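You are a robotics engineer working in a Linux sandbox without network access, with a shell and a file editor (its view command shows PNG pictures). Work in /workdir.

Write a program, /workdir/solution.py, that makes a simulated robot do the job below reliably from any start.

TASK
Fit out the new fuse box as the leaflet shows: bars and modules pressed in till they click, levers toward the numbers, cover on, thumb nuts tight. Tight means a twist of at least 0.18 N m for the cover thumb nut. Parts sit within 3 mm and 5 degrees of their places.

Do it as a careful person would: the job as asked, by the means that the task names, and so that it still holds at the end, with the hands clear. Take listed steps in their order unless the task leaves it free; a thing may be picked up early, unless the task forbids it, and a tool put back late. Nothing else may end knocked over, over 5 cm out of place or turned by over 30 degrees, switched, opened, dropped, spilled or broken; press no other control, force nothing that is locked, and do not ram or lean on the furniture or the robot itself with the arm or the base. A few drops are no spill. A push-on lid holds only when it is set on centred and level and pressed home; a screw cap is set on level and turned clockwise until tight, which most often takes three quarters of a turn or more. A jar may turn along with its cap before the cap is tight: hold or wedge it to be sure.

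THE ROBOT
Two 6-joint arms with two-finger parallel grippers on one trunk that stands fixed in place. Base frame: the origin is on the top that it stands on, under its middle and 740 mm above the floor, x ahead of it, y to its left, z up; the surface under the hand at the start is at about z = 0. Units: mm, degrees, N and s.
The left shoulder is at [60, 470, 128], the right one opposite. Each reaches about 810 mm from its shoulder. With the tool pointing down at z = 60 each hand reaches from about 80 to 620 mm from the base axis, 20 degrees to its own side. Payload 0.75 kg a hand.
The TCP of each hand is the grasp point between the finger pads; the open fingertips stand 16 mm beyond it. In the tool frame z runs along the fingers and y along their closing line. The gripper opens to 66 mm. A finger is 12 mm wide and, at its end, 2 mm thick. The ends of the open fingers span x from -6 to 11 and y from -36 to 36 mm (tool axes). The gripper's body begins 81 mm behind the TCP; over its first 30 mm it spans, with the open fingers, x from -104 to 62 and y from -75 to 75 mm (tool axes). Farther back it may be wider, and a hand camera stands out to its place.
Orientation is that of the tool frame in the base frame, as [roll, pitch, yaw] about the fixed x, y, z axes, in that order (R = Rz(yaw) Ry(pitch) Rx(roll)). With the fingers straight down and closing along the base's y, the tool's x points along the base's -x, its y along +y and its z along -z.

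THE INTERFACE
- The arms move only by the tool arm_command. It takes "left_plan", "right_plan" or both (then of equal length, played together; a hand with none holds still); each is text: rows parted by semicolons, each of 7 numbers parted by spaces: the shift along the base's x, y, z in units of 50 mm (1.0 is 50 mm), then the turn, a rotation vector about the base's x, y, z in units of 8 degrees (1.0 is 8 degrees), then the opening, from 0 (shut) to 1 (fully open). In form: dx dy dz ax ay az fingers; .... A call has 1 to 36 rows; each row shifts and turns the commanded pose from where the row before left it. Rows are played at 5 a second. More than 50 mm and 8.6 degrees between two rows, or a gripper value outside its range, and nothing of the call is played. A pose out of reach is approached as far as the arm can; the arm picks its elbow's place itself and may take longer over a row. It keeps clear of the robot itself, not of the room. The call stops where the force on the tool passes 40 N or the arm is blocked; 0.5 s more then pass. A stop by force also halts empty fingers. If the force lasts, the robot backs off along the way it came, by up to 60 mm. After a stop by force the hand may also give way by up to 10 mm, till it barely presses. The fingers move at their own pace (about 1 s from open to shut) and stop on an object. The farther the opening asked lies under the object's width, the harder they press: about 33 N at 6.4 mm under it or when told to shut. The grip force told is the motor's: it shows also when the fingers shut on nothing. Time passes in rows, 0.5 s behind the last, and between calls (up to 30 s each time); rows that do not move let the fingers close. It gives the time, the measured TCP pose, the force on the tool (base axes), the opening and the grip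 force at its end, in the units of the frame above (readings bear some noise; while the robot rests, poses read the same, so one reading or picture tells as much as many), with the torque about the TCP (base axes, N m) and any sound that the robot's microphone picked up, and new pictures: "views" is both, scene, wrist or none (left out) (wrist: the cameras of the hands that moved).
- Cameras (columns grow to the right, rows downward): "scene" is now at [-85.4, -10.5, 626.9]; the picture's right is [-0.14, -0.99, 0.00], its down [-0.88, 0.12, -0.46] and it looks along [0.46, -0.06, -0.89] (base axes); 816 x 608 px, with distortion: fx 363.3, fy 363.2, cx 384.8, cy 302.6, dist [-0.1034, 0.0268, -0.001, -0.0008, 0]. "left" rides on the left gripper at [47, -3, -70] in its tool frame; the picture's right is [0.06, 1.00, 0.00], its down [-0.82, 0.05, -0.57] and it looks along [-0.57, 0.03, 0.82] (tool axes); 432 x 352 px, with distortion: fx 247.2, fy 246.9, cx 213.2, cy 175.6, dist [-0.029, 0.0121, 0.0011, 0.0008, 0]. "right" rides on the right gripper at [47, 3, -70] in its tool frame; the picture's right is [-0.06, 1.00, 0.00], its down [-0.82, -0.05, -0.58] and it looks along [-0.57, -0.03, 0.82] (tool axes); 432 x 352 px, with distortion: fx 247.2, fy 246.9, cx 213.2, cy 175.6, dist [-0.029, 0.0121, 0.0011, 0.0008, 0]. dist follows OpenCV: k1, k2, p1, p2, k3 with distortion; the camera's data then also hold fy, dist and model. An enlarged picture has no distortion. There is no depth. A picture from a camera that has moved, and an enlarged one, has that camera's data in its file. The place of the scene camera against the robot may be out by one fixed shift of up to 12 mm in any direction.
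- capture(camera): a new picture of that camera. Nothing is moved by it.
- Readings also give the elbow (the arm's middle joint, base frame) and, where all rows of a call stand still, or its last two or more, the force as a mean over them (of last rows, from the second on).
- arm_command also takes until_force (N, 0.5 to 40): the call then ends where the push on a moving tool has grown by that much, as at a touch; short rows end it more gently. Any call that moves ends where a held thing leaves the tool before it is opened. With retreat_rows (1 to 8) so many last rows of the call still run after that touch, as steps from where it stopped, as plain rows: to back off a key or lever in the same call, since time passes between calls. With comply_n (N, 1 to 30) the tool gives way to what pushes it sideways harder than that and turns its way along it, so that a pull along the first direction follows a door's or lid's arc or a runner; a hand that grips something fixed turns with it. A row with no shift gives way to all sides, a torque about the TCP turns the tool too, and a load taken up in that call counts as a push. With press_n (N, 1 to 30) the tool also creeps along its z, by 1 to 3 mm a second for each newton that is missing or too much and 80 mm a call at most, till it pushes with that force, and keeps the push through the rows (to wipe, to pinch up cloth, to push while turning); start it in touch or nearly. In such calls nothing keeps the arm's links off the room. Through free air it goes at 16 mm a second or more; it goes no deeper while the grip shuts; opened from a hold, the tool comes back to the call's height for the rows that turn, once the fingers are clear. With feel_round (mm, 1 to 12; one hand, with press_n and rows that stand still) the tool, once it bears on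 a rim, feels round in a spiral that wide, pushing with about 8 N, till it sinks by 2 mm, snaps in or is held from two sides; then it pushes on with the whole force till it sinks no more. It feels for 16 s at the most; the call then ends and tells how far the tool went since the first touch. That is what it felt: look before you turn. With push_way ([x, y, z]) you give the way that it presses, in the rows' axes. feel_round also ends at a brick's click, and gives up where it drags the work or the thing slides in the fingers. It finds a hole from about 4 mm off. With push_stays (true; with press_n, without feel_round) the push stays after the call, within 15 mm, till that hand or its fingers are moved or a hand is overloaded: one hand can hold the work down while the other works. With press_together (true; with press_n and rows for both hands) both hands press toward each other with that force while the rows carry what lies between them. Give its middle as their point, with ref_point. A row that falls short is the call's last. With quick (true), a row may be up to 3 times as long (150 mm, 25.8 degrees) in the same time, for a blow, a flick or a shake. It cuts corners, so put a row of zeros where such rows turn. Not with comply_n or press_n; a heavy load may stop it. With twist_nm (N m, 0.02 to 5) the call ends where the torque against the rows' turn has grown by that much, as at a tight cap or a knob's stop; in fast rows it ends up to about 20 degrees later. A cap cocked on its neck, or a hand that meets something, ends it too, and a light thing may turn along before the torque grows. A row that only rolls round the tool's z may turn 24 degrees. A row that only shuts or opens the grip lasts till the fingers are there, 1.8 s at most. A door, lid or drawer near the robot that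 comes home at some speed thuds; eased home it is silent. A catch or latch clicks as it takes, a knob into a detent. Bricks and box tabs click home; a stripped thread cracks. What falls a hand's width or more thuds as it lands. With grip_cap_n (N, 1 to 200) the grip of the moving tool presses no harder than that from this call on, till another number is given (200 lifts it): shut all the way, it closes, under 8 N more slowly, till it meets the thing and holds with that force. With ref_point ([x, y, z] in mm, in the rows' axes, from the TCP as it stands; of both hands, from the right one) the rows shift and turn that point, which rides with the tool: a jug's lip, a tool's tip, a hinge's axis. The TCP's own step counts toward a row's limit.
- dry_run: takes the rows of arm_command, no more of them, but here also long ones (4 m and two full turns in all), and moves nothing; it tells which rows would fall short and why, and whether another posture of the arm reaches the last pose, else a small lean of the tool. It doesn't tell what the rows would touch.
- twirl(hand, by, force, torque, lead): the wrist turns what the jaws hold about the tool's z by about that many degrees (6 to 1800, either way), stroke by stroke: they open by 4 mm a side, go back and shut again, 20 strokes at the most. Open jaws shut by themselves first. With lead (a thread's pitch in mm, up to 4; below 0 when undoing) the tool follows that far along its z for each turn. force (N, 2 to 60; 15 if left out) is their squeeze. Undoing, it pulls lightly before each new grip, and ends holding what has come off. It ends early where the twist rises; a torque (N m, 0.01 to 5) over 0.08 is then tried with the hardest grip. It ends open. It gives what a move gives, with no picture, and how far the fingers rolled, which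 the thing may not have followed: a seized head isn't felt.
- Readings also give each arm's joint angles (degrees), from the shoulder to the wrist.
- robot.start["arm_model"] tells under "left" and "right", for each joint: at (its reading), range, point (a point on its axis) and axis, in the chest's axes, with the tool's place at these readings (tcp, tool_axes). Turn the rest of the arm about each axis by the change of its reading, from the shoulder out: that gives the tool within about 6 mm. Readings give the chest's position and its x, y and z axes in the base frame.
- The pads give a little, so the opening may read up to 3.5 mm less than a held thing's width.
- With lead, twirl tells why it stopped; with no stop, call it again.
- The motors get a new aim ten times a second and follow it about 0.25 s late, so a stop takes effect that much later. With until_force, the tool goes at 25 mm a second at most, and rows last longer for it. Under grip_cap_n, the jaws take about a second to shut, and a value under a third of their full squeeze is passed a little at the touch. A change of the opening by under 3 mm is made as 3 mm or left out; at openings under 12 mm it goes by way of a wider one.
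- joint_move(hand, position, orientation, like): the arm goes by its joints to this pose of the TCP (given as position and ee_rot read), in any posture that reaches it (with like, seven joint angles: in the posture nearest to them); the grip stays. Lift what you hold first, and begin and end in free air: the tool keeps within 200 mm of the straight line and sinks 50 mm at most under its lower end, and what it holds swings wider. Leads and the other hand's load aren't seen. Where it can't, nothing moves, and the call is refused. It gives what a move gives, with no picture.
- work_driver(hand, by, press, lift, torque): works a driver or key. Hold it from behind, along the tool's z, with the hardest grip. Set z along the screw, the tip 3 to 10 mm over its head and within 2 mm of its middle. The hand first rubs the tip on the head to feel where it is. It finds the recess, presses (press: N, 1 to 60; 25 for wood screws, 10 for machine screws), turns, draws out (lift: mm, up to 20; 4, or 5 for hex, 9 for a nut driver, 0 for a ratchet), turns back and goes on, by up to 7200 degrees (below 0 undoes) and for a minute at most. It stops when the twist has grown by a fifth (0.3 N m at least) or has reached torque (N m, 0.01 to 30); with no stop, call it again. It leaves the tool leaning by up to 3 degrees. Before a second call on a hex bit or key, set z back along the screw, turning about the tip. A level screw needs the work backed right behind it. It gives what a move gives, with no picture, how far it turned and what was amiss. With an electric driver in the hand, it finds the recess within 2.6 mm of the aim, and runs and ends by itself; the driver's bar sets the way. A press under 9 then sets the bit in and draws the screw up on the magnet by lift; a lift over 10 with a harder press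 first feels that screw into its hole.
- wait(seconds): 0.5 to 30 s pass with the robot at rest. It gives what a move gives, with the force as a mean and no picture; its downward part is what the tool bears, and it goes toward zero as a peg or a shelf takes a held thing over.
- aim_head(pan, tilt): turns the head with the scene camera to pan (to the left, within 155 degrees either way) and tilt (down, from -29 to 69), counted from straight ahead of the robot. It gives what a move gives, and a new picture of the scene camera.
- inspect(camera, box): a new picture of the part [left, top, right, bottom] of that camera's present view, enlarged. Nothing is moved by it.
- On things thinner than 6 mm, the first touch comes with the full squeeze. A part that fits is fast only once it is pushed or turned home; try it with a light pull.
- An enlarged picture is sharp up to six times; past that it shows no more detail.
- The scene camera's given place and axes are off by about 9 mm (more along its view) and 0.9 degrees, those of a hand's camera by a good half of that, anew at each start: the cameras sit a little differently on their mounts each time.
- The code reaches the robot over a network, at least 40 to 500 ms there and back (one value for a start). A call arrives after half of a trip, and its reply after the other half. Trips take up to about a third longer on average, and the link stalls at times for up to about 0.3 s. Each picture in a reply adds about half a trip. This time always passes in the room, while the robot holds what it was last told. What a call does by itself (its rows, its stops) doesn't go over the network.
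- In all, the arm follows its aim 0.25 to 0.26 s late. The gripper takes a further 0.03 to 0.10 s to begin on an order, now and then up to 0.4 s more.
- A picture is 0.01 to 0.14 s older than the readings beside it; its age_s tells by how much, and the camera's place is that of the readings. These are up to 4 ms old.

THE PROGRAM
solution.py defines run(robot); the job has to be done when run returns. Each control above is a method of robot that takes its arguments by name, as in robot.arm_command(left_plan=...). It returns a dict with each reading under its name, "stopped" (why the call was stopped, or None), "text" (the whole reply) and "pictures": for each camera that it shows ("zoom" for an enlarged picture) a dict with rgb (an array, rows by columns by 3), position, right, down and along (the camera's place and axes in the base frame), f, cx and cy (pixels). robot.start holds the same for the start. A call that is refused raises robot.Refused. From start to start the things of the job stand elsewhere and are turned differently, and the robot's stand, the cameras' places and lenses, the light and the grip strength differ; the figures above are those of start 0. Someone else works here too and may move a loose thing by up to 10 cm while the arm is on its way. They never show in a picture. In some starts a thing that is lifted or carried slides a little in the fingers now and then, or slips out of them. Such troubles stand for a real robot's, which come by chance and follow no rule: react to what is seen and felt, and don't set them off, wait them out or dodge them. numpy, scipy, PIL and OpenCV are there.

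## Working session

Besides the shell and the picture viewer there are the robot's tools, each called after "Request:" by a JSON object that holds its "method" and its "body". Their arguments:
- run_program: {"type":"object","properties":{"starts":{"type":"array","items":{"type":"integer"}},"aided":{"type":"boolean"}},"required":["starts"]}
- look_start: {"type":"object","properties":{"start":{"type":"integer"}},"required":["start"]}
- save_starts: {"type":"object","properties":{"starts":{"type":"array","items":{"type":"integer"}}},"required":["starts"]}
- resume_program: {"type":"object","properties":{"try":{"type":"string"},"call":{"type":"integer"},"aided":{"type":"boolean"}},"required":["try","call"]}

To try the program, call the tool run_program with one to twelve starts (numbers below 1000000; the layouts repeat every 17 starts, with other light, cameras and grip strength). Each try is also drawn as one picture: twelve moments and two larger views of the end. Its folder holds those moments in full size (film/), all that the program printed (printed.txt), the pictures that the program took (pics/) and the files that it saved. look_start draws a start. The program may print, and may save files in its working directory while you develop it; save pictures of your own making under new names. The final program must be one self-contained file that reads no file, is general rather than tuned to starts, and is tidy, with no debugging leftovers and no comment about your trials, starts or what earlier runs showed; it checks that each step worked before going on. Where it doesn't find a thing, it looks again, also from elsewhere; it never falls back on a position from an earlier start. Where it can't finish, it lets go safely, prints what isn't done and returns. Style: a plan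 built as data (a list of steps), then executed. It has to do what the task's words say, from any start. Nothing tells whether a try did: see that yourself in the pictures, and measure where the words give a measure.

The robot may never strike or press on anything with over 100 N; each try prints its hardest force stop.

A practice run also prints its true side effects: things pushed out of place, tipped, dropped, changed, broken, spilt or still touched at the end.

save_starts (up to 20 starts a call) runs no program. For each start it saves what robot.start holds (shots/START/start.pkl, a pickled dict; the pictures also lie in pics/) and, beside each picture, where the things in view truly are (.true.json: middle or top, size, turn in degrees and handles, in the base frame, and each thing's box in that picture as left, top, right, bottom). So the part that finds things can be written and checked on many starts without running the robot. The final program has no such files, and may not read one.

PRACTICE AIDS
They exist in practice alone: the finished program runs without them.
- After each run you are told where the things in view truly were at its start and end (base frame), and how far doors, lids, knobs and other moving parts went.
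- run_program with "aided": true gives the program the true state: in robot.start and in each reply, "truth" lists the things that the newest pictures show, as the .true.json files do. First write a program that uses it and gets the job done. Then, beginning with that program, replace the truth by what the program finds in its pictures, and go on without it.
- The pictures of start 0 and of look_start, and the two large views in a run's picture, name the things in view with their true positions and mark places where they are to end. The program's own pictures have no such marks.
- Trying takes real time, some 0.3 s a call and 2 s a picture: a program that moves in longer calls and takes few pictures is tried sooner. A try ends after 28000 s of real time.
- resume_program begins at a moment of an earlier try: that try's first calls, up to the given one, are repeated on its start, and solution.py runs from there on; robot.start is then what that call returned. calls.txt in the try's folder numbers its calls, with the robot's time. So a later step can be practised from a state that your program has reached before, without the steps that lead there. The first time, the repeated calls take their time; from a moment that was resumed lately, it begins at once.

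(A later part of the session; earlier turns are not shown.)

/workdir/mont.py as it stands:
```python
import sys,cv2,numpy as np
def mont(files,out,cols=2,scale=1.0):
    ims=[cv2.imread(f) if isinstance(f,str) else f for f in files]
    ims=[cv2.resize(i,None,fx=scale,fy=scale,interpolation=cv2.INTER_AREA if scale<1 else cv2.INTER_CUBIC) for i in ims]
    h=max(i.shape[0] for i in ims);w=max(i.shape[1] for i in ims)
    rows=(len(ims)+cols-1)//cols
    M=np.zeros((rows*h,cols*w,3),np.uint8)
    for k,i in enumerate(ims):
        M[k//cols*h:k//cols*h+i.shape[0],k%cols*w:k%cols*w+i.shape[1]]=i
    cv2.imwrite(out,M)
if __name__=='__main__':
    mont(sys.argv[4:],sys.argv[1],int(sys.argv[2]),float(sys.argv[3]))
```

```bash
cd /workdir; cat src/e_arm.py
```

```text
# ---------------------------------------------------------------------------
# An arm: its soft joints, the errors of its readings and its camera
# ---------------------------------------------------------------------------

ROW_SHIFT, ROW_TURN, MOST_ROWS = 45.0, 8.2, 36
TUCKED = np.array([0.0, -15.0, 80.0, 0.0, 105.0, 0.0])
STIFFNESS = np.array([3.0, 6.0, 5.0, 2.0, 2.0, 1.0])  # N m per degree


def friction(q):
    """How far each joint trails its aim."""
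    return np.array([0.125, 0.0016 * wrist_reach(q), 0.35, 0.13, 0.19, 0.12])


def sag(q):
    """How far each joint hangs beyond its aim."""
    return np.array([0, 0.0023 * wrist_reach(q), 0.5 * np.sin(np.radians(q[1] + q[2])), 0, 0, 0])


def steps_between(a, b, step=ROW_SHIFT, angle=ROW_TURN):
    """Evenly spaced poses after a, up to b."""
    change = difference(b, a)
    count = int(np.ceil(max(size(change[:3]) / step, size(change[3:]) / angle, 1e-6)))
    return moved(a, np.arange(1, count + 1)[:, None] / count * change)


def joint_steps(shoulder, corners, step=36.0, angle=7.2):
    """Joint angles along straight lines between the corners, evenly spaced in the tool's motion."""
    fine = np.vstack([np.linspace(a, b, 24, endpoint=False) for a, b in zip(corners, corners[1:])] + [corners[-1]])
    poses = tool_pose(shoulder, fine)
    change = difference(poses[1:], poses[:-1])
    effort = np.r_[0, np.cumsum(np.maximum(size(change[:, :3]) / step, size(change[:, 3:]) / angle) + 1e-6)]
    marks = np.linspace(0, effort[-1], int(np.ceil(effort[-1])) + 1)[1:]
    return np.column_stack([np.interp(marks, effort, joint) for joint in fine.T])


class Arm:
    """Poses and joint angles are the true ones, as far as they are known, unless they are called `read`."""

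    def __init__(self, robot, hand):
        self.robot, self.hand, self.reply = robot, hand, robot.start
        self.side = 1 if hand == "left" else -1
        self.read_mount = inverse(self.read_pose) @ camera_pose(robot.start["pictures"][hand])
        self.offsets, self.shoulder, self.mount = np.zeros(6), SHOULDERS[hand], self.read_mount
        self.opening, self.lead = FULL_OPENING, np.zeros(6)
        self.load, self.caught = None, False

    @property
    def read_pose(self):
        rotation = Rotation.from_euler("xyz", self.reply[self.hand + "_ee_rot"], degrees=True)
        return pose(self.reply[self.hand + "_position"], rotation.as_matrix())

    @property
    def joints(self):
        return joints_for(SHOULDERS[self.hand], self.read_pose) + self.offsets

    @property
    def tool(self):
        return tool_pose(self.shoulder, self.joints)

    @property
    def width(self):
        return self.reply[self.hand + "_gripper_width"]

    @property
    def holds(self):
        return abs(self.width - self.load.grip.width + 1) < 4.5

    def take(self, reply):
        """Keeps the readings and minds any click. After a stop the aim is the measured pose."""
        self.reply = reply
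        self.caught |= any(line.startswith("heard") and ("snap" in line or "click" in line) for line in reply["text"].splitlines())
        if reply["stopped"]:
            self.lead = sag(self.joints)
        return reply

    def aim(self, q, lead):
        return tool_pose(SHOULDERS[self.hand], q - self.offsets + lead - sag(q))

    def rows(self, aims):
        """Rows from the present aim through others."""
        corners = [self.aim(self.joints, self.lead), *aims]
        poses = np.vstack([corners[:1]] + [steps_between(a, b) for a, b in zip(corners, corners[1:])])
        return self.still(len(poses) - 1) + np.c_[difference(poses[1:], poses[:-1]) / (50, 50, 50, 8, 8, 8), np.zeros(len(poses) - 1)]

    def still(self, count):
        return np.tile([0, 0, 0, 0, 0, 0, self.opening / FULL_OPENING], (count, 1))

    def play(self, rows, **options):
        for first in range(0, len(rows), MOST_ROWS):
            plan = {self.hand + "_plan": as_text(rows[first:first + MOST_ROWS])}
            if self.take(self.robot.arm_command(**plan, **options))["stopped"]:
                break
        return self.reply

    def follow(self, path, rest=1, touching=False, **options):
        """Goes through a list of joint angles. Each joint's aim leads it by as much as friction holds it back."""
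        if joint_margin(path).min() < -8:
            raise Trouble("the place is out of reach")
        last, lead, aims = self.joints, self.lead, []
        for q in path:
            moving = np.abs(q - last) > 0.06
            lead, last = np.where(moving, np.sign(q - last) * friction(q), lead), np.where(moving, q, last)
            aims.append(self.aim(last, lead))
        if not self.play(np.vstack([self.rows(aims), self.still(rest)]), **options)["stopped"]:
            self.lead = lead + (last - self.joints) * (1.0 if touching else 0.4)
        elif not touching:
            raise Trouble(f"the {self.hand} arm was stopped ({self.reply['stopped']})")
        return self.reply

    def glide(self, *poses, step=25.0, **options):
        """Goes in straight lines through the poses."""
        corners = [self.tool, *poses]
        line = np.vstack([steps_between(a, b, step, 6.0) for a, b in zip(corners, corners[1:])])
        return self.follow(joints_for(self.shoulder, line), **options)

    def reach(self, T, within):
        """Goes straight to a pose nearby, till the fingers' ends are that near it."""
        for _ in range(4):
            off = apply(self.tool, FINGER_END) - apply(T, FINGER_END)
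            if size(off * (1, 1, 0.6)) < within and size(difference(T, self.tool)[3:]) < 0.9:
                break
            self.glide(T, rest=2, step=15)
            if size(difference(T, self.tool)[:3]) > 4 and self.reply[self.hand + "_force"][2] > 9:
                raise Trouble("something is in the fingers' way")

    def bear(self, point, force, shares):
        """Bears straight down at a point, reaching the force by these shares of the change, a row each."""
        q = self.joints
        frames = joint_frames(self.shoulder, q)
        torques = np.array([T[:3, axis] @ np.cross(point - T[:3, 3], (0, 0, -1)) / 1000 for T, axis in zip(frames, JOINT_AXES)])
        lead = np.sign(torques) * friction(q) * (0, 1, 1, 0, 0, 0) * min(force / 4, 1) + force * torques / STIFFNESS
        if not self.play(self.rows([self.aim(q, self.lead + share * (lead - self.lead)) for share in shares]))["stopped"]:
            self.lead = lead + q - self.joints

    def press(self, point, force):
        """Presses straight down at a point for a moment and eases off again."""
        self.bear(point, force, (0.25, 0.5, 0.75, 1, 1))
        self.bear(point, 1.0, (0.5, 1))

    def set_opening(self, opening, **options):
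        self.opening = min(opening, FULL_OPENING)
        return self.play(self.still(2), **options)

    def look(self):
        """A view from the hand's camera, and the joint angles read with it."""
        height, width = self.robot.start["pictures"][self.hand]["rgb"].shape[:2]
        picture = self.robot.inspect(camera=self.hand, box=[0, 0, width, height])["pictures"]["zoom"]
        read = joints_for(SHOULDERS[self.hand], camera_pose(picture) @ inverse(self.read_mount))
        return View(picture, tool_pose(self.shoulder, read + self.offsets) @ self.mount), read


def as_text(rows):
    return ";".join(" ".join(f"{value:.5f}" for value in row) for row in rows)
```

```bash
cd /workdir; ./lga 033_start77 150 185 | cut -c1-200; cd runs/033_start77; ls n01[2-7]*.jpg; python ../../mont.py /workdir/view/m.png 3 1.0 n0126.jpg n0145.jpg n0143.jpg
```

```text
150 c249 t379 find slate 0.61 1
151 c251 t379 find green 0.62 1
152 c252 t379 find red 0.57 1
153 c254 t379 find yellow 0.60 1
154 c256 t379 find blue 0.61 1
155 c258 t379 find orange 0.57 1
156 c260 t379 find green 0.62 1
157 c262 t379 find purple 0.55 1
158 c264 t379 find dark 0.61 1
159 c266 t379 find white 0.57 1
160 c267 t379 find dark 0.57 1
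161 c268 t379 find dark 0.59 1
162 c268 t379 again -3.80 []
163 c268 t379 leg earth bar left ('spare', 23) 53.97 False False [115.2 168.7   7. ] [0. 1. 0.]
164 c270 t406 loose earth bar 0.76 0.75 0.89 [ 1.6  1.3 -0.3  0.1  0.1 -0. ]
165 c271 t408 at 28 [ 1.4  0.5  0.6 -0.  -0.4  0. ] [0.0, 0.3, 1.9]
166 c272 t408 loose earth bar 0.75 0.75 0.91 [-0.2  0.1 -0.4  0.1  0.1 -0. ]
167 c273 t410 at 10 [ 0.1  0.9 -0.  -0.4 -0.1  0.2] [7.1, -2.4, -0.8]
168 c274 t410 loose earth bar 0.76 0.76 0.90 [ 0.  -0.   0.2  0.1  0.   0. ]
169 c276 t413 at 0 [-0.3 -0.6 -1.7  0.1  0.2 -0.1] [1.1, -0.3, 0.4]
170 c277 t413 loose earth bar 0.73 0.74 0.91 [-0.2  0.1  0.2 -0.1 -0.2 -0.1]
171 c277 t413 grip [ 0.2  0.4 -1.8  0.4 -0.2  0.1]
172 c279 t415 load 0.78 0.78 21.80 [ 0.6 -0.2 -0.8  0.4 -0.  -0.3]
173 c281 t417 load 0.82 0.83 21.80 [-0.1 -0.   0.1  0.1 -0.1  0. ]
174 c283 t424 load 0.73 0.73 21.80 [-0.5  0.1  0.8 -0.4 -1.2  0. ]
175 c285 t428 down [ 0.1 -1.1  0.5 -0.2  0.  -0.1] [-0.5, 0.0, 14.2]
176 c290 t433 loose earth bar 0.76 0.76 0.89 [ 0.1 -1.3  0.7  0.   0.1  0.1]
177 c291 t435 leg earth bar left 37 15.10 False False [ 75.9 175.8   0. ] [0. 0. 1.]
178 c293 t443 loose earth bar 0.79 0.78 0.86 [-0.7 -0.1  0.2 -0.   0.  -0. ]
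179 c294 t445 at 28 [-0.5  0.4  0.1 -0.   0.3 -0. ] [0.4, -0.8, 1.5]
180 c295 t445 loose earth bar 0.64 0.65 0.88 [ 0.  -0.3  0.  -0.  -0.1  0. ]
181 c297 t449 at 10 [ 0.1 -1.   0.5 -0.1  0.   0. ] [-0.3, -0.9, -2.0]
182 c298 t449 loose earth bar 0.62 0.62 0.91 [-0.2  0.3 -0.  -0.1 -0.1 -0.1]
183 c299 t451 at 0 [ 0.6  0.5 -0.7  0.  -0.3 -0.1] [0.5, 0.8, 0.7]
184 c301 t453 loose earth bar 0.60 0.60 0.88 [ 0.2 -0.2  0.2  0.1  0.1 -0. ]
185 c301 t453 grip [ 0.1 -0.3 -0.4  0.2  0.   0. ]
n0121.jpg
n0122.jpg
n0126.jpg
n0130.jpg
n0143.jpg
n0145.jpg
n0149.jpg
n0162.jpg
n0164.jpg
n0166.jpg
n0168.jpg
n0170.jpg
n0172.jpg
n0173.jpg
n0174.jpg
n0176.jpg
n0178.jpg
```

View /workdir/view/m.png

```text
read_image /workdir/view/m.png failed: ret.returncode=1, ret.stderr=b'convert: the picture is 4896x1212 pixels; each side may be at most 4096\n'
```

```bash
cd /workdir; cat src/d_vision.py
```

```text
# ---------------------------------------------------------------------------
# Pictures
# ---------------------------------------------------------------------------

def camera_pose(picture):
    axes = np.column_stack([picture["right"], picture["down"], picture["along"]])
    return pose(picture["position"], Rotation.from_matrix(axes).as_matrix())


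def tone_of(rgb):
    """Colours on a scale on which a change of light is only a shift."""
    return np.log(np.asarray(rgb, np.float32) + 40.0)


PALETTE = np.array(list(COLOURS.values()), float)


@lru_cache(maxsize=None)
def colour_table(colour):
    """For each cell of the colour cube, how much it looks like a colour in light, in shade or under glare."""
    own, wooden = PALETTE[colour], COLOUR_NAMES[colour] in ("table", "wood")
    looks = [own * light * (1 + warm * (1 - light) * np.array([0.25, 0, -0.35]))
             for light in (0.5, 0.62, 0.75, 0.88, 1.0 if np.ptp(own) < 50 else 0.38) for warm in (0, 1)]
    looks += [own + glare * (250 - own) for glare in np.linspace(0, 0.2 if own.max() < 60 else 0.4, 5)]
    looks += [np.minimum(own * light, 250) for light in (1.15, 1.3)]
    cells = tone_of(np.stack(np.meshgrid(*[np.arange(43) * 6 + 3] * 3, indexing="ij"), -1))
    vivid = 0.0 if wooden else np.ptp(tone_of(own))
    weights = np.array([[1, 1, 1], [1, 0, -1], [-1, 2, -1]]).T / (0.36, 0.07 + 0.06 * vivid, 0.06 + 0.08 * vivid)
    far = np.min([np.sum(((cells - tone_of(look)) @ weights) ** 2, -1) for look in looks], 0)
    return np.float32(1.0 / (1.0 + (far / 4.0) ** 3))


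def sample(image, pixels):
    """Interpolated values of an image at an (n, m, 2) array of pixels; zero outside it."""
    return cv2.remap(image, pixels.astype(np.float32), None, cv2.INTER_LINEAR)


class View:
    """An undistorted picture, with the best guess of where its camera was.

    `things` are always pairs of a shape and its pose."""

    def __init__(self, picture, T=None):
        self.rgb = np.ascontiguousarray(picture["rgb"])
        self.height, self.width = self.rgb.shape[:2]
        self.f, self.centre = picture["f"], np.array([picture["cx"], picture["cy"]])
        self.T = camera_pose(picture) if T is None else T
        self.tone = cv2.GaussianBlur(tone_of(self.rgb), (0, 0), 0.8)
        self.colour_cells = tuple(np.moveaxis(cv2.GaussianBlur(self.rgb, (0, 0), 0.7) // 6, -1, 0))
        self.maps = {}

    @property
    def eye(self):
        return self.T[:3, 3]

    def project(self, points):
        local = (points - self.eye) @ self.T[:3, :3]
        return self.centre + self.f * local[..., :2] / np.maximum(local[..., 2:], 1.0)

    def rays(self, pixels):
        flat = (np.asarray(pixels, float) - self.centre) / self.f
        return np.concatenate([flat, np.ones(flat.shape[:-1] + (1,))], -1) @ self.T[:3, :3].T

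    def on_plane(self, pixels, height):
        rays = self.rays(pixels)
        return self.eye + rays * ((height - self.eye[2]) / np.minimum(rays[..., 2], -1e-3))[..., None]

    def shows(self, pixels, border=3):
        return np.all((pixels > border) & (pixels < np.array([self.width, self.height]) - 1 - border), -1)

    def scale(self, point):
        """Pixels to the millimetre at a point."""
        return self.f / size(point - self.eye)

    def hidden(self, points, things):
        behind = np.zeros(len(points), bool)
        for shape, T in things:
            behind |= ~shape.sees(apply(inverse(T), self.eye), apply(inverse(T), points))
        return behind

    def render(self, pixels, things):
        """For each pixel the thing that it should show (-1 for the table), its colour, its shading and its depth."""
        rays, nearest = self.rays(pixels), np.full(len(pixels), np.inf)
        which, colours, shade = np.full(len(pixels), -1), np.zeros(len(pixels), int), np.ones(len(pixels))
        for index, (shape, T) in enumerate(things):
            depth, plane = shape.cast(apply(inverse(T), self.eye), rays @ T[:3, :3])
            front = depth < nearest
            which[front], nearest[front] = index, depth[front]
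            colours[front] = shape.colours[shape.plane_piece[plane[front]]]
            shade[front] = 0.68 + 0.32 * (shape.planes[plane[front], :3] @ T[2, :3])
        return which, colours, shade, nearest

    def silhouette(self, things, grow=0):
        mask = np.zeros((self.height, self.width), np.uint8)
        for shape, T in things:
            for vertices, _ in shape.pieces:
                corners = np.clip(self.project(apply(T, vertices)), -1e4, 1e4).round().astype(np.int32)
                cv2.fillConvexPoly(mask, cv2.convexHull(corners), 1)
        return cv2.dilate(mask, np.ones((2 * grow + 1,) * 2, np.uint8)) > 0

    def likeness(self, colour):
        """How much each pixel looks like a colour, from 0 to 1."""
        if colour not in self.maps:
            self.maps[colour] = colour_table(colour)[self.colour_cells]
        return self.maps[colour]

    @cached_property
    def ground(self):
        """1 where the bare table shows: smooth patches, of which a good part has its colour."""
        x, y = self.slopes(0.5)
        warmth = self.tone[..., 0] - self.tone[..., 2]
        smooth = np.sum(x * x + y * y, -1) < 0.045 ** 2
        smooth &= (self.likeness(0) > 0.3) | ((self.tone.min(-1) > tone_of(150)) & (warmth > -0.04))
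        count, patches = cv2.connectedComponents(cv2.erode(np.uint8(smooth), np.ones((2, 2), np.uint8)), connectivity=4)
        areas = np.bincount(patches.ravel(), minlength=count)
        wooden = np.bincount(patches.ravel(), ((self.likeness(0) > 0.5) & (warmth > 0.27)).ravel(), count)
        bare = (wooden > 0.25 * areas) & (areas > 25) & (np.arange(count) > 0)
        return cv2.dilate(np.float32(bare[patches]), np.ones((3, 3), np.uint8))

    def slopes(self, blur):
        if ("slopes", blur) not in self.maps:
            smooth = cv2.GaussianBlur(self.tone, (0, 0), blur)
            self.maps["slopes", blur] = cv2.Sobel(smooth, -1, 1, 0) / 8, cv2.Sobel(smooth, -1, 0, 1) / 8
        return self.maps["slopes", blur]

    def ridges(self, blur):
        """The strength of the edges times the cosine and sine of twice their direction, spread by `blur` pixels."""
        if ("ridges", blur) not in self.maps:
            x, y = self.slopes(0.3)
            xx, yy, xy = np.sum(x * x, -1), np.sum(y * y, -1), np.sum(x * y, -1)
            double = np.dstack([yy - xx, -2 * xy]) / (xx + yy + 0.03 ** 2)[..., None]
            double = cv2.GaussianBlur(double, (0, 0), blur) * max(1.0, 0.7 * blur)
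            self.maps["ridges", blur] = double / np.maximum(size(double), 1.0)[..., None]
        return self.maps["ridges", blur]


# ---------------------------------------------------------------------------
# Fitting a shape to pictures by its edges
# ---------------------------------------------------------------------------

def agreement(step, expected, faint):
    """How much a step in tone looks like an edge with the expected step, from 0 to 1.

    Shadows change the brightness much more than the hue, so only a great step in brightness is relied on."""
    squared, brightness = np.sum(step * step, -1), expected.mean(-1, keepdims=True)
    step = step - 0.45 * step.mean(-1, keepdims=True)
    expected = expected - brightness + 0.55 * (brightness - np.clip(brightness, -0.4, 0.4))
    lean = np.sum(step * expected, -1) / (size(step) + 1e-4) - 0.35 * size(expected)
    return squared / (squared + faint ** 2) * np.clip(0.75 + lean / 0.18, 0, 1)


class Outline:
    """The edges of a thing that a view should show, and the step in tone across each."""

    def __init__(self, view, shape, T, others=(), most=500):
        points, ways, _ = shape.edges
        index = np.flatnonzero(view.shows(view.project(apply(T, points))))
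        index = index[::1 + len(index) // (3 * most)]
        index = index[shape.edges_seen(apply(inverse(T), view.eye), index)]
        index = index[~view.hidden(apply(T, points[index]), others)]
        index = index[np.unique(view.project(apply(T, points[index])) // 3 @ (1, 1000), return_index=True)[1]]
        self.view, self.index, self.local, self.ways = view, index, points[index], ways[index]
        self.place(T)
        sides = np.vstack([self.pixels + 0.7 * self.normals, self.pixels - 0.7 * self.normals])
        _, colours, shade, _ = view.render(sides, [(shape, T), *others])
        self.steps = np.subtract(*tone_of(PALETTE[colours] * shade[:, None]).reshape(2, -1, 3))
        self.offsets = self.strengths = None

    def place(self, T):
        points = apply(T, self.local)
        self.pixels = self.view.project(points)
        self.along = unit(self.view.project(points + self.ways @ T[:3, :3].T * 0.2) - self.pixels)
        self.normals = self.along[:, ::-1] * (1, -1)

    def search(self, T, reach):
        """Finds the candidate edges within `reach` pixels across each sample."""
        self.place(T)
        steps = np.arange(-reach - 2, reach + 2.01, 0.5)
        line = self.pixels[:, None] + steps[:, None] * self.normals[:, None]
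        corner = (self.view.width - 1, self.view.height - 1)
        profile = sum(sample(self.view.tone, np.clip(line + side * self.along[:, None], 0, corner)) for side in (-1.5, 0, 1.5))
        change = (profile[:, 2:] - profile[:, :-2]) / 3
        slope = size(change)
        before, here, after = slope[:, :-4], slope[:, 2:-2], slope[:, 4:]
        peak = (here >= slope[:, 1:-3]) & (here > slope[:, 3:-1])
        self.offsets = steps[3:-3] + np.clip((after - before) / (2 * (2 * here - before - after) + 1e-6), -0.5, 0.5)
        self.strengths = peak * agreement(change[:, 2:-2], self.steps[:, None], 0.04)

    def match(self, T, spread):
        """Distances to the most likely edges, their weights, and the rates by a small move of the thing."""
        points = apply(T, self.local)
        distance = self.offsets - np.sum((self.view.project(points) - self.pixels) * self.normals, 1)[:, None]
        weight = self.strengths * np.exp(-0.5 * (distance / spread) ** 2)
        best = (np.arange(len(points)), weight.argmax(1))
        local = (points - self.view.eye) @ self.view.T[:3, :3]
        rate = np.c_[self.normals, -np.sum(self.normals * local[:, :2], 1) / local[:, 2]] * self.view.f / local[:, 2:]
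        rate = rate @ self.view.T[:3, :3].T
        return distance[best], weight[best], np.c_[rate, np.radians(np.cross(points - T[:3, 3], rate))]


@dataclass
class Fit:
    """A fitted pose, how well it is known, and the share of its edges that were found."""
    T: np.ndarray
    information: np.ndarray
    quality: float
    view: View = None


NO_FIT = Fit(np.eye(4), np.zeros((6, 6)), 0.0)


def fit_edges(view, shape, T, prior, others=(), reaches=(8, 4, 2), expected=None):
    """Moves the shape from T till its edges meet the view's. `prior` weighs the pose `expected` (T unless given)."""
    expected = T if expected is None else expected
    fit = Fit(T, np.zeros((6, 6)), 0.0)
    for stage, reach in enumerate(reaches):
        if stage % 2 == 0:
            outline = Outline(view, shape, T, others)
        if len(outline.local) < 12:
            break
        outline.search(T, reach)
        for spread in np.geomspace(reach / 1.5, max(reach / 4, 0.8), 4):
            distance, weight, rate = outline.match(T, spread)
            scaled = weight / (0.3 * spread ** 2) / max(1.0, len(weight) / 80.0)
            information = rate.T @ (rate * scaled[:, None])
            pull = rate.T @ (scaled * distance) + prior @ difference(expected, T)
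            T = moved(T, np.linalg.solve(information + prior, pull))
            fit = Fit(T, information, float(weight.mean()), view)
    return fit


def hunt(view, shape, T, prior, others=()):
    """The pose near T, within the prior's spread, whose edges agree best with the view; by a narrowing search."""
    outline = Outline(view, shape, T, others, 110)
    if len(outline.local) < 12:
        return T
    normals = outline.normals[None, :, :, None].astype(np.float32)
    factor = np.linalg.cholesky(np.linalg.inv(prior))
    pixels = np.sqrt(np.mean(np.sum(np.square(outline_rates(outline, T) @ factor), 1)))
    blurs = [blur for blur in (6.0, 4.5, 3.0) if blur < pixels / 2] + [2.4, 1.8, 1.4, 1.0, 1.0]
    moves = RANDOM.standard_normal((int(np.clip(100 * pixels, 500, 3000)), 6)) @ factor.T
    for blur in blurs:
        slopes, seen = view.slopes(blur), view.project(apply(moved(T, moves), outline.local))
        change = sample(slopes[0], seen) * normals[:, :, 0] + sample(slopes[1], seen) * normals[:, :, 1]
        score = agreement(change, outline.steps, 0.07 / blur).mean(1) - 0.002 * np.sum(moves @ prior * moves, 1)
        best = moves[np.argsort(-score)[:16]]
        moves = np.vstack([best, np.repeat(best, 20, 0) + RANDOM.standard_normal((320, 16)) / 8 @ (best - best.mean(0))])
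    return moved(T, best[0])


def outline_rates(outline, T):
    outline.search(T, 1)
    return outline.match(T, 1.0)[2]


def as_seen(view, shape, T, others):
    """The shape with only those edges that a view shows well, each just where it shows it."""
    outline, twin = Outline(view, shape, T, others, 2000), copy.copy(shape)
    if len(outline.local):
        outline.search(T, 2)
        distance, weight, rate = outline.match(T, 1.5)
        points = outline.local + (rate[:, :3] * (distance / size(rate[:, :3]) ** 2)[:, None]) @ T[:3, :3]
        if np.sum(weight > 0.35) > 40:
            twin.edges = tuple(values[weight > 0.35] for values in (points, outline.ways, shape.edges[2][outline.index]))
    return twin


def balanced(shares, amounts):
    """A mean of the colours' shares that is low where one colour is missing, even a rare one."""
    weights = np.sqrt(amounts) + 1e-6
    return np.exp(np.sum(weights * np.log(shares + 0.1), 0) / weights.sum(0)) - 0.1


def colour_match(view, shape, T, others=()):
    """How far the thing's pixels have its colours."""
    corners = view.project(apply(T, shape.vertices))
    pixels = RANDOM.uniform(corners.min(0), corners.max(0), (1500, 2))
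    pixels = pixels[view.shows(pixels)]
    which, colours, _, _ = view.render(pixels, [(shape, T), *others])
    found, amounts = np.unique(colours[which == 0], return_counts=True)
    shares = [sample(view.likeness(colour), pixels[None, (which == 0) & (colours == colour)]).mean() for colour in found]
    return float(balanced(np.array(shares), amounts)) if shares else 0.0


def sight(view, shape, T, prior, others=(), tries=1):
    """Finds the shape near T. Further tries start from the best so far."""
    best = Fit(T, np.zeros((6, 6)), -1.0)
    for attempt in range(tries):
        fit = fit_edges(view, shape, hunt(view, shape, best.T, prior * (1, 3)[attempt % 2], others), prior, others, (4, 2, 2), T)
        best = max(best, fit, key=lambda fit: fit.quality)
    return best


# ---------------------------------------------------------------------------
# Searching a picture for a thing that rests on the table
# ---------------------------------------------------------------------------

TABLE_LOW, TABLE_HIGH = np.array([-40.0, -1000.0]), np.array([700.0, 1000.0])


def facing(view, shape, poses):
    """For each pose, the direction of the shape's sketch that is nearest to the view's."""
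    return np.argmax(unit(apply(inverse(poses), view.eye[None])[:, 0] - shape.middle) @ shape.sketch.directions.T, 1)


def along_edges(view, shape, poses, side, ridges):
    """The points on the sketch's edges, and how far a map of ridges runs their way there."""
    points = apply(poses, shape.sketch.edge_points[side])
    pixels = view.project(points)
    x, y = np.moveaxis(unit(view.project(points + shape.sketch.edge_ways[side] @ poses[:, :3, :3].swapaxes(1, 2)) - pixels), -1, 0)
    ridges = sample(ridges, pixels)
    return points, np.maximum(ridges[..., 0] * (x * x - y * y) + ridges[..., 1] * 2 * x * y, -0.2)


def resemblance(view, shape, poses, allowed, blur, with_edges=True):
    """How well the shape matches the colours and edges of the allowed pixels at each of many poses."""
    def mean(values, pixels, among=True):
        usable = sample(allowed, pixels) * among
        amount = np.sum(0.25 * among + 0.75 * usable, 1)
        return np.sum(values * usable, 1) / (amount + 1e-6), amount

    sketch, side = shape.sketch, facing(view, shape, poses)
    faces, halo = (view.project(apply(poses, points[side])) for points in (sketch.face_points, sketch.halo_points))
    solid = 1 - 0.85 * sample(view.ground, faces)
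    shares = [mean(sample(view.likeness(colour), faces) * (1 if COLOUR_NAMES[colour] == "wood" else solid), faces,
                   sketch.face_colours[side] == colour) for colour in np.unique(shape.colours)]
    score = balanced(*np.swapaxes(shares, 0, 1)) * (0.3 + 0.7 * np.sqrt(mean(sample(view.ground, halo), halo)[0]))
    if not with_edges:
        return score
    points, ridges = along_edges(view, shape, poses, side, view.ridges(blur))
    return score * (0.25 + mean(ridges, view.project(points))[0])


def onto_pixels(view, kind, poses, pixels):
    """Shifts the poses, level, till some point of the thing's telling colour shows at the pixels."""
    sketch = kind.shape.sketch
    own = sketch.face_points[sketch.face_colours == COLOUR_NAMES.index(kind.colour)]
    points = apply(poses, own[RANDOM.integers(len(own), size=len(poses)), None])[:, 0]
    return pose(view.on_plane(pixels, points[:, 2]) - points) @ poses


def over_table(view, pixels, height):
    places = view.on_plane(pixels, height)[..., :2]
    return np.all((places > TABLE_LOW) & (places < TABLE_HIGH), -1)


def distinct(kind, poses, scores, count, apart):
    """The best poses, leaving out those that differ from a better one by less than `apart` of the thing's size."""
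    marks = apply(poses, np.array([kind.shape.low, kind.shape.high, kind.shape.middle]))
    marks = marks[:, 2 * (len(kind.symmetries) > 2):].reshape(len(poses), -1)
    scores, chosen = scores.copy(), []
    while len(chosen) < count and scores.max() > -np.inf:
        chosen.append(scores.argmax())
        scores[size(marks - marks[chosen[-1]]) < apart * kind.shape.span] = -np.inf
    return poses[chosen]


def fittest(view, kind, poses, score, axes, strides, effort, repeats=1):
    """Thins out the poses and improves them by ever smaller random moves, as long as the strides along these axes."""
    def scores_of(poses, blur, with_edges=True):
        return np.concatenate([score(part, blur, with_edges) for part in np.array_split(poses, 1 + len(poses) // 2000)])

    blur = max(1.0, round(kind.shape.span * view.scale(poses[:, :3, 3].mean(0)) / 40))
    poses = poses[np.argsort(-scores_of(poses, blur, False))[:3000 * effort]]
    poses = distinct(kind, poses, scores_of(poses, blur), 80 * effort, 0.2)
    for step, survivors in np.repeat([(0.06, 60), (0.05, 40), (0.035, 28), (0.025, 18), (0.015, 12), (0.01, 4)], repeats, 0):
        middles = pose(apply(poses, kind.shape.middle[None]), axes)
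        moves = RANDOM.standard_normal((len(poses), 16, 6)) * step * strides * (np.arange(16) > 0)[:, None]
        moves *= RANDOM.random(moves.shape) < 4 / np.count_nonzero(strides)
        tried = middles @ from_vector(moves) @ inverse(middles) @ poses[:, None]
        scores = scores_of(tried.reshape(-1, 4, 4), blur if step > 0.02 else max(1.0, blur / 2)).reshape(-1, 16)
        poses = distinct(kind, tried[np.arange(len(poses)), scores.argmax(1)], scores.max(1), survivors * effort, 0.15)
    return poses


def search(view, kind, taken, effort=1):
    """The most likely poses of a thing that rests on the table, best first, where none of the things taken hides it."""
    shape, allowed = kind.shape, np.float32(~view.silhouette(taken))
    pixels = np.argwhere(view.likeness(COLOUR_NAMES.index(kind.colour)) * allowed * (1 - view.ground) > 0.3)[:, ::-1]
    pixels = pixels[over_table(view, pixels, shape.high[2] / 2)]
    if not len(pixels):
        return np.zeros((0, 4, 4))
    count = effort * min(9000, 600 + 8 * len(pixels))
    poses = turn(2, RANDOM.uniform(-kind.swing, kind.swing, count)) @ kind.rests[RANDOM.integers(len(kind.rests), size=count)]
    return fittest(view, kind, onto_pixels(view, kind, poses, pixels[RANDOM.integers(len(pixels), size=count)]),
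                   lambda poses, *detail: resemblance(view, shape, poses, allowed, *detail),
                   None, np.array([0.7 * shape.span, 0.7 * shape.span, 0, 0, 0, min(kind.swing, 150)]), effort)


# ---------------------------------------------------------------------------
# Searching a picture for a part that has fallen and may lie in any way, on or against other things
# ---------------------------------------------------------------------------

FACES_DOWN = np.array([np.eye(4), turn(0, 90), turn(0, -90), turn(1, 90), turn(1, -90), turn(0, 180)])
EDGE_WIDTH, EDGE_PAR = 8.0, 0.3  # an edge counts like a strip of colour that wide, by how much stronger it shows than that


class Novelty:
    """What a view shows beyond the known things. The scenery and the clutter may look like anything."""

    def __init__(self, view, things, scenery, clutter):
        def full(values, grow=1, how=cv2.INTER_LINEAR):
            values = cv2.resize(np.float32(values).reshape(*grid.shape[:2], -1), (view.width, view.height), interpolation=how)
            return cv2.dilate(values, np.ones((grow, grow), np.uint8))

        grid = np.dstack(np.meshgrid(np.arange(1, view.width, 3), np.arange(1, view.height, 3)))
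        pixels = grid.reshape(-1, 2)
        which, colours, shade, depth = map(np.concatenate, zip(*(view.render(part, things + scenery) for part in np.array_split(pixels, 8))))
        cluttered = (clutter[tuple(cells_of(view.on_plane(pixels, 0)).T)] > 0) | ~over_table(view, pixels, 0)
        self.view, self.heights, self.maps = view, relief(things), {}
        self.free = 1 - full((which >= len(things)) | ((which < 0) & cluttered), 5)
        self.explained = np.max([view.ground] + [view.likeness(colour) * full(colours == colour, 5) for colour in np.unique(colours)], 0)
        self.depth = full(np.minimum(depth, 5000), how=cv2.INTER_NEAREST)
        self.expected = View(dict(rgb=np.uint8(full(PALETTE[colours] * shade[:, None])), f=view.f, cx=0, cy=0), view.T)
        self.scale = view.scale(view.on_plane(np.array([view.width, view.height]) / 2, 30))
        missing = EDGE_PAR * size(self.expected.ridges(2.0)) - np.sum(view.ridges(2.0) * self.expected.ridges(2.0), -1)
        self.missing = cv2.GaussianBlur(missing, (0, 0), 3 * self.scale) * self.free * EDGE_WIDTH * self.scale / 4

    def gain(self, colour, blur):
        """For each pixel, how much better a face of this colour would explain it, and the known edges missing there."""
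        if (colour, blur) not in self.maps:
            gain = np.log((self.view.likeness(colour) * (1 - 0.85 * self.view.ground) + 0.1) / (self.explained + 0.1))
            self.maps[colour, blur] = cv2.GaussianBlur(np.minimum(gain, 3 * self.free), (0, 0), blur) + self.missing
        return self.maps[colour, blur]

    def ridges(self, blur):
        if blur not in self.maps:
            known = np.clip(1.5 * np.sum(unit(self.view.ridges(blur)) * self.expected.ridges(max(blur, 2.0)), -1), 0, 1)
            self.maps[blur] = self.view.ridges(blur) * ((1 - 0.8 * known) * self.free)[..., None]
        return self.maps[blur]

    def gap(self, shape, poses):
        """How far the shape is above what it could rest on."""
        points = apply(poses, shape.cloud[::1 + len(shape.cloud) // 120])
        return (points[..., 2] - self.heights[tuple(np.moveaxis(cells_of(points), -1, 0))]).min(1)

    def score(self, shape, poses, blur, whole=True):
        """How much the shape would explain at each pose, in square millimetres; less where it floats or sinks in."""
        def in_sight(points):
            return np.clip((sample(self.depth, view.project(points)) - (points - view.eye) @ view.T[:3, 2]) / 8 + 2, 0, 1)

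        view, sketch, side = self.view, shape.sketch, facing(self.view, shape, poses)
        points, zoom = apply(poses, sketch.face_points[side]), view.scale(poses[:, :3, 3]) / self.scale
        pixels = view.project(points)
        gains = sum(sample(self.gain(colour, blur), pixels) * (sketch.face_colours[side] == colour) for colour in np.unique(shape.colours))
        score = np.sum(gains * in_sight(points) * sketch.face_areas[side], 1) * zoom ** 2
        if not whole:
            return score
        points, ridges = along_edges(view, shape, poses, side, self.ridges(blur))
        score += np.mean((ridges - EDGE_PAR) * in_sight(points), 1) * sketch.edge_length[side] * EDGE_WIDTH * zoom
        return score - 0.4 * shape.span * np.maximum(np.abs(self.gap(shape, poses) + 1) - 3, 0)

    def search(self, kind, effort):
        """The most likely poses of a part, best first, and their scores."""
        view, shape, count = self.view, kind.shape, 12000 * effort
        fresh = view.likeness(COLOUR_NAMES.index(kind.colour)) * (1 - view.ground) * self.free * (1.05 - self.explained)
        chances = np.float64(cv2.GaussianBlur(fresh, (0, 0), 2 * self.scale)).ravel() ** 2 + 1e-12
        pixels = np.column_stack(np.divmod(RANDOM.choice(len(chances), count, p=chances / chances.sum()), view.width)[::-1])
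        poses = turn(2, RANDOM.uniform(-180, 180, count)) @ FACES_DOWN[RANDOM.integers(len(FACES_DOWN), size=count)]
        poses = moved(poses, RANDOM.standard_normal((count, 6)) * (0, 0, 0, 1, 1, 0) * RANDOM.choice((2, 6, 15, 35), (count, 1)))
        poses = onto_pixels(view, kind, raised(poses, 40), pixels)
        for _ in range(3):
            rays = apply(poses, shape.middle[None])[:, 0] - view.eye
            poses = pose(rays * (-self.gap(shape, poses) / rays[:, 2])[:, None]) @ poses
        poses = fittest(view, kind, poses, lambda *arguments: self.score(shape, *arguments), view.T[:3, :3],
                        np.r_[shape.span * np.array([0.7, 0.7, 1.4]), 150, 150, 150], effort, 3)
        return poses, self.score(shape, poses, max(1.0, round(self.scale)))
```

```bash
cd /workdir/runs/033_start77; python ../../mont.py /workdir/view/m.png 3 0.7 n0126.jpg n0145.jpg n0164.jpg
```

```text
(no output)
```

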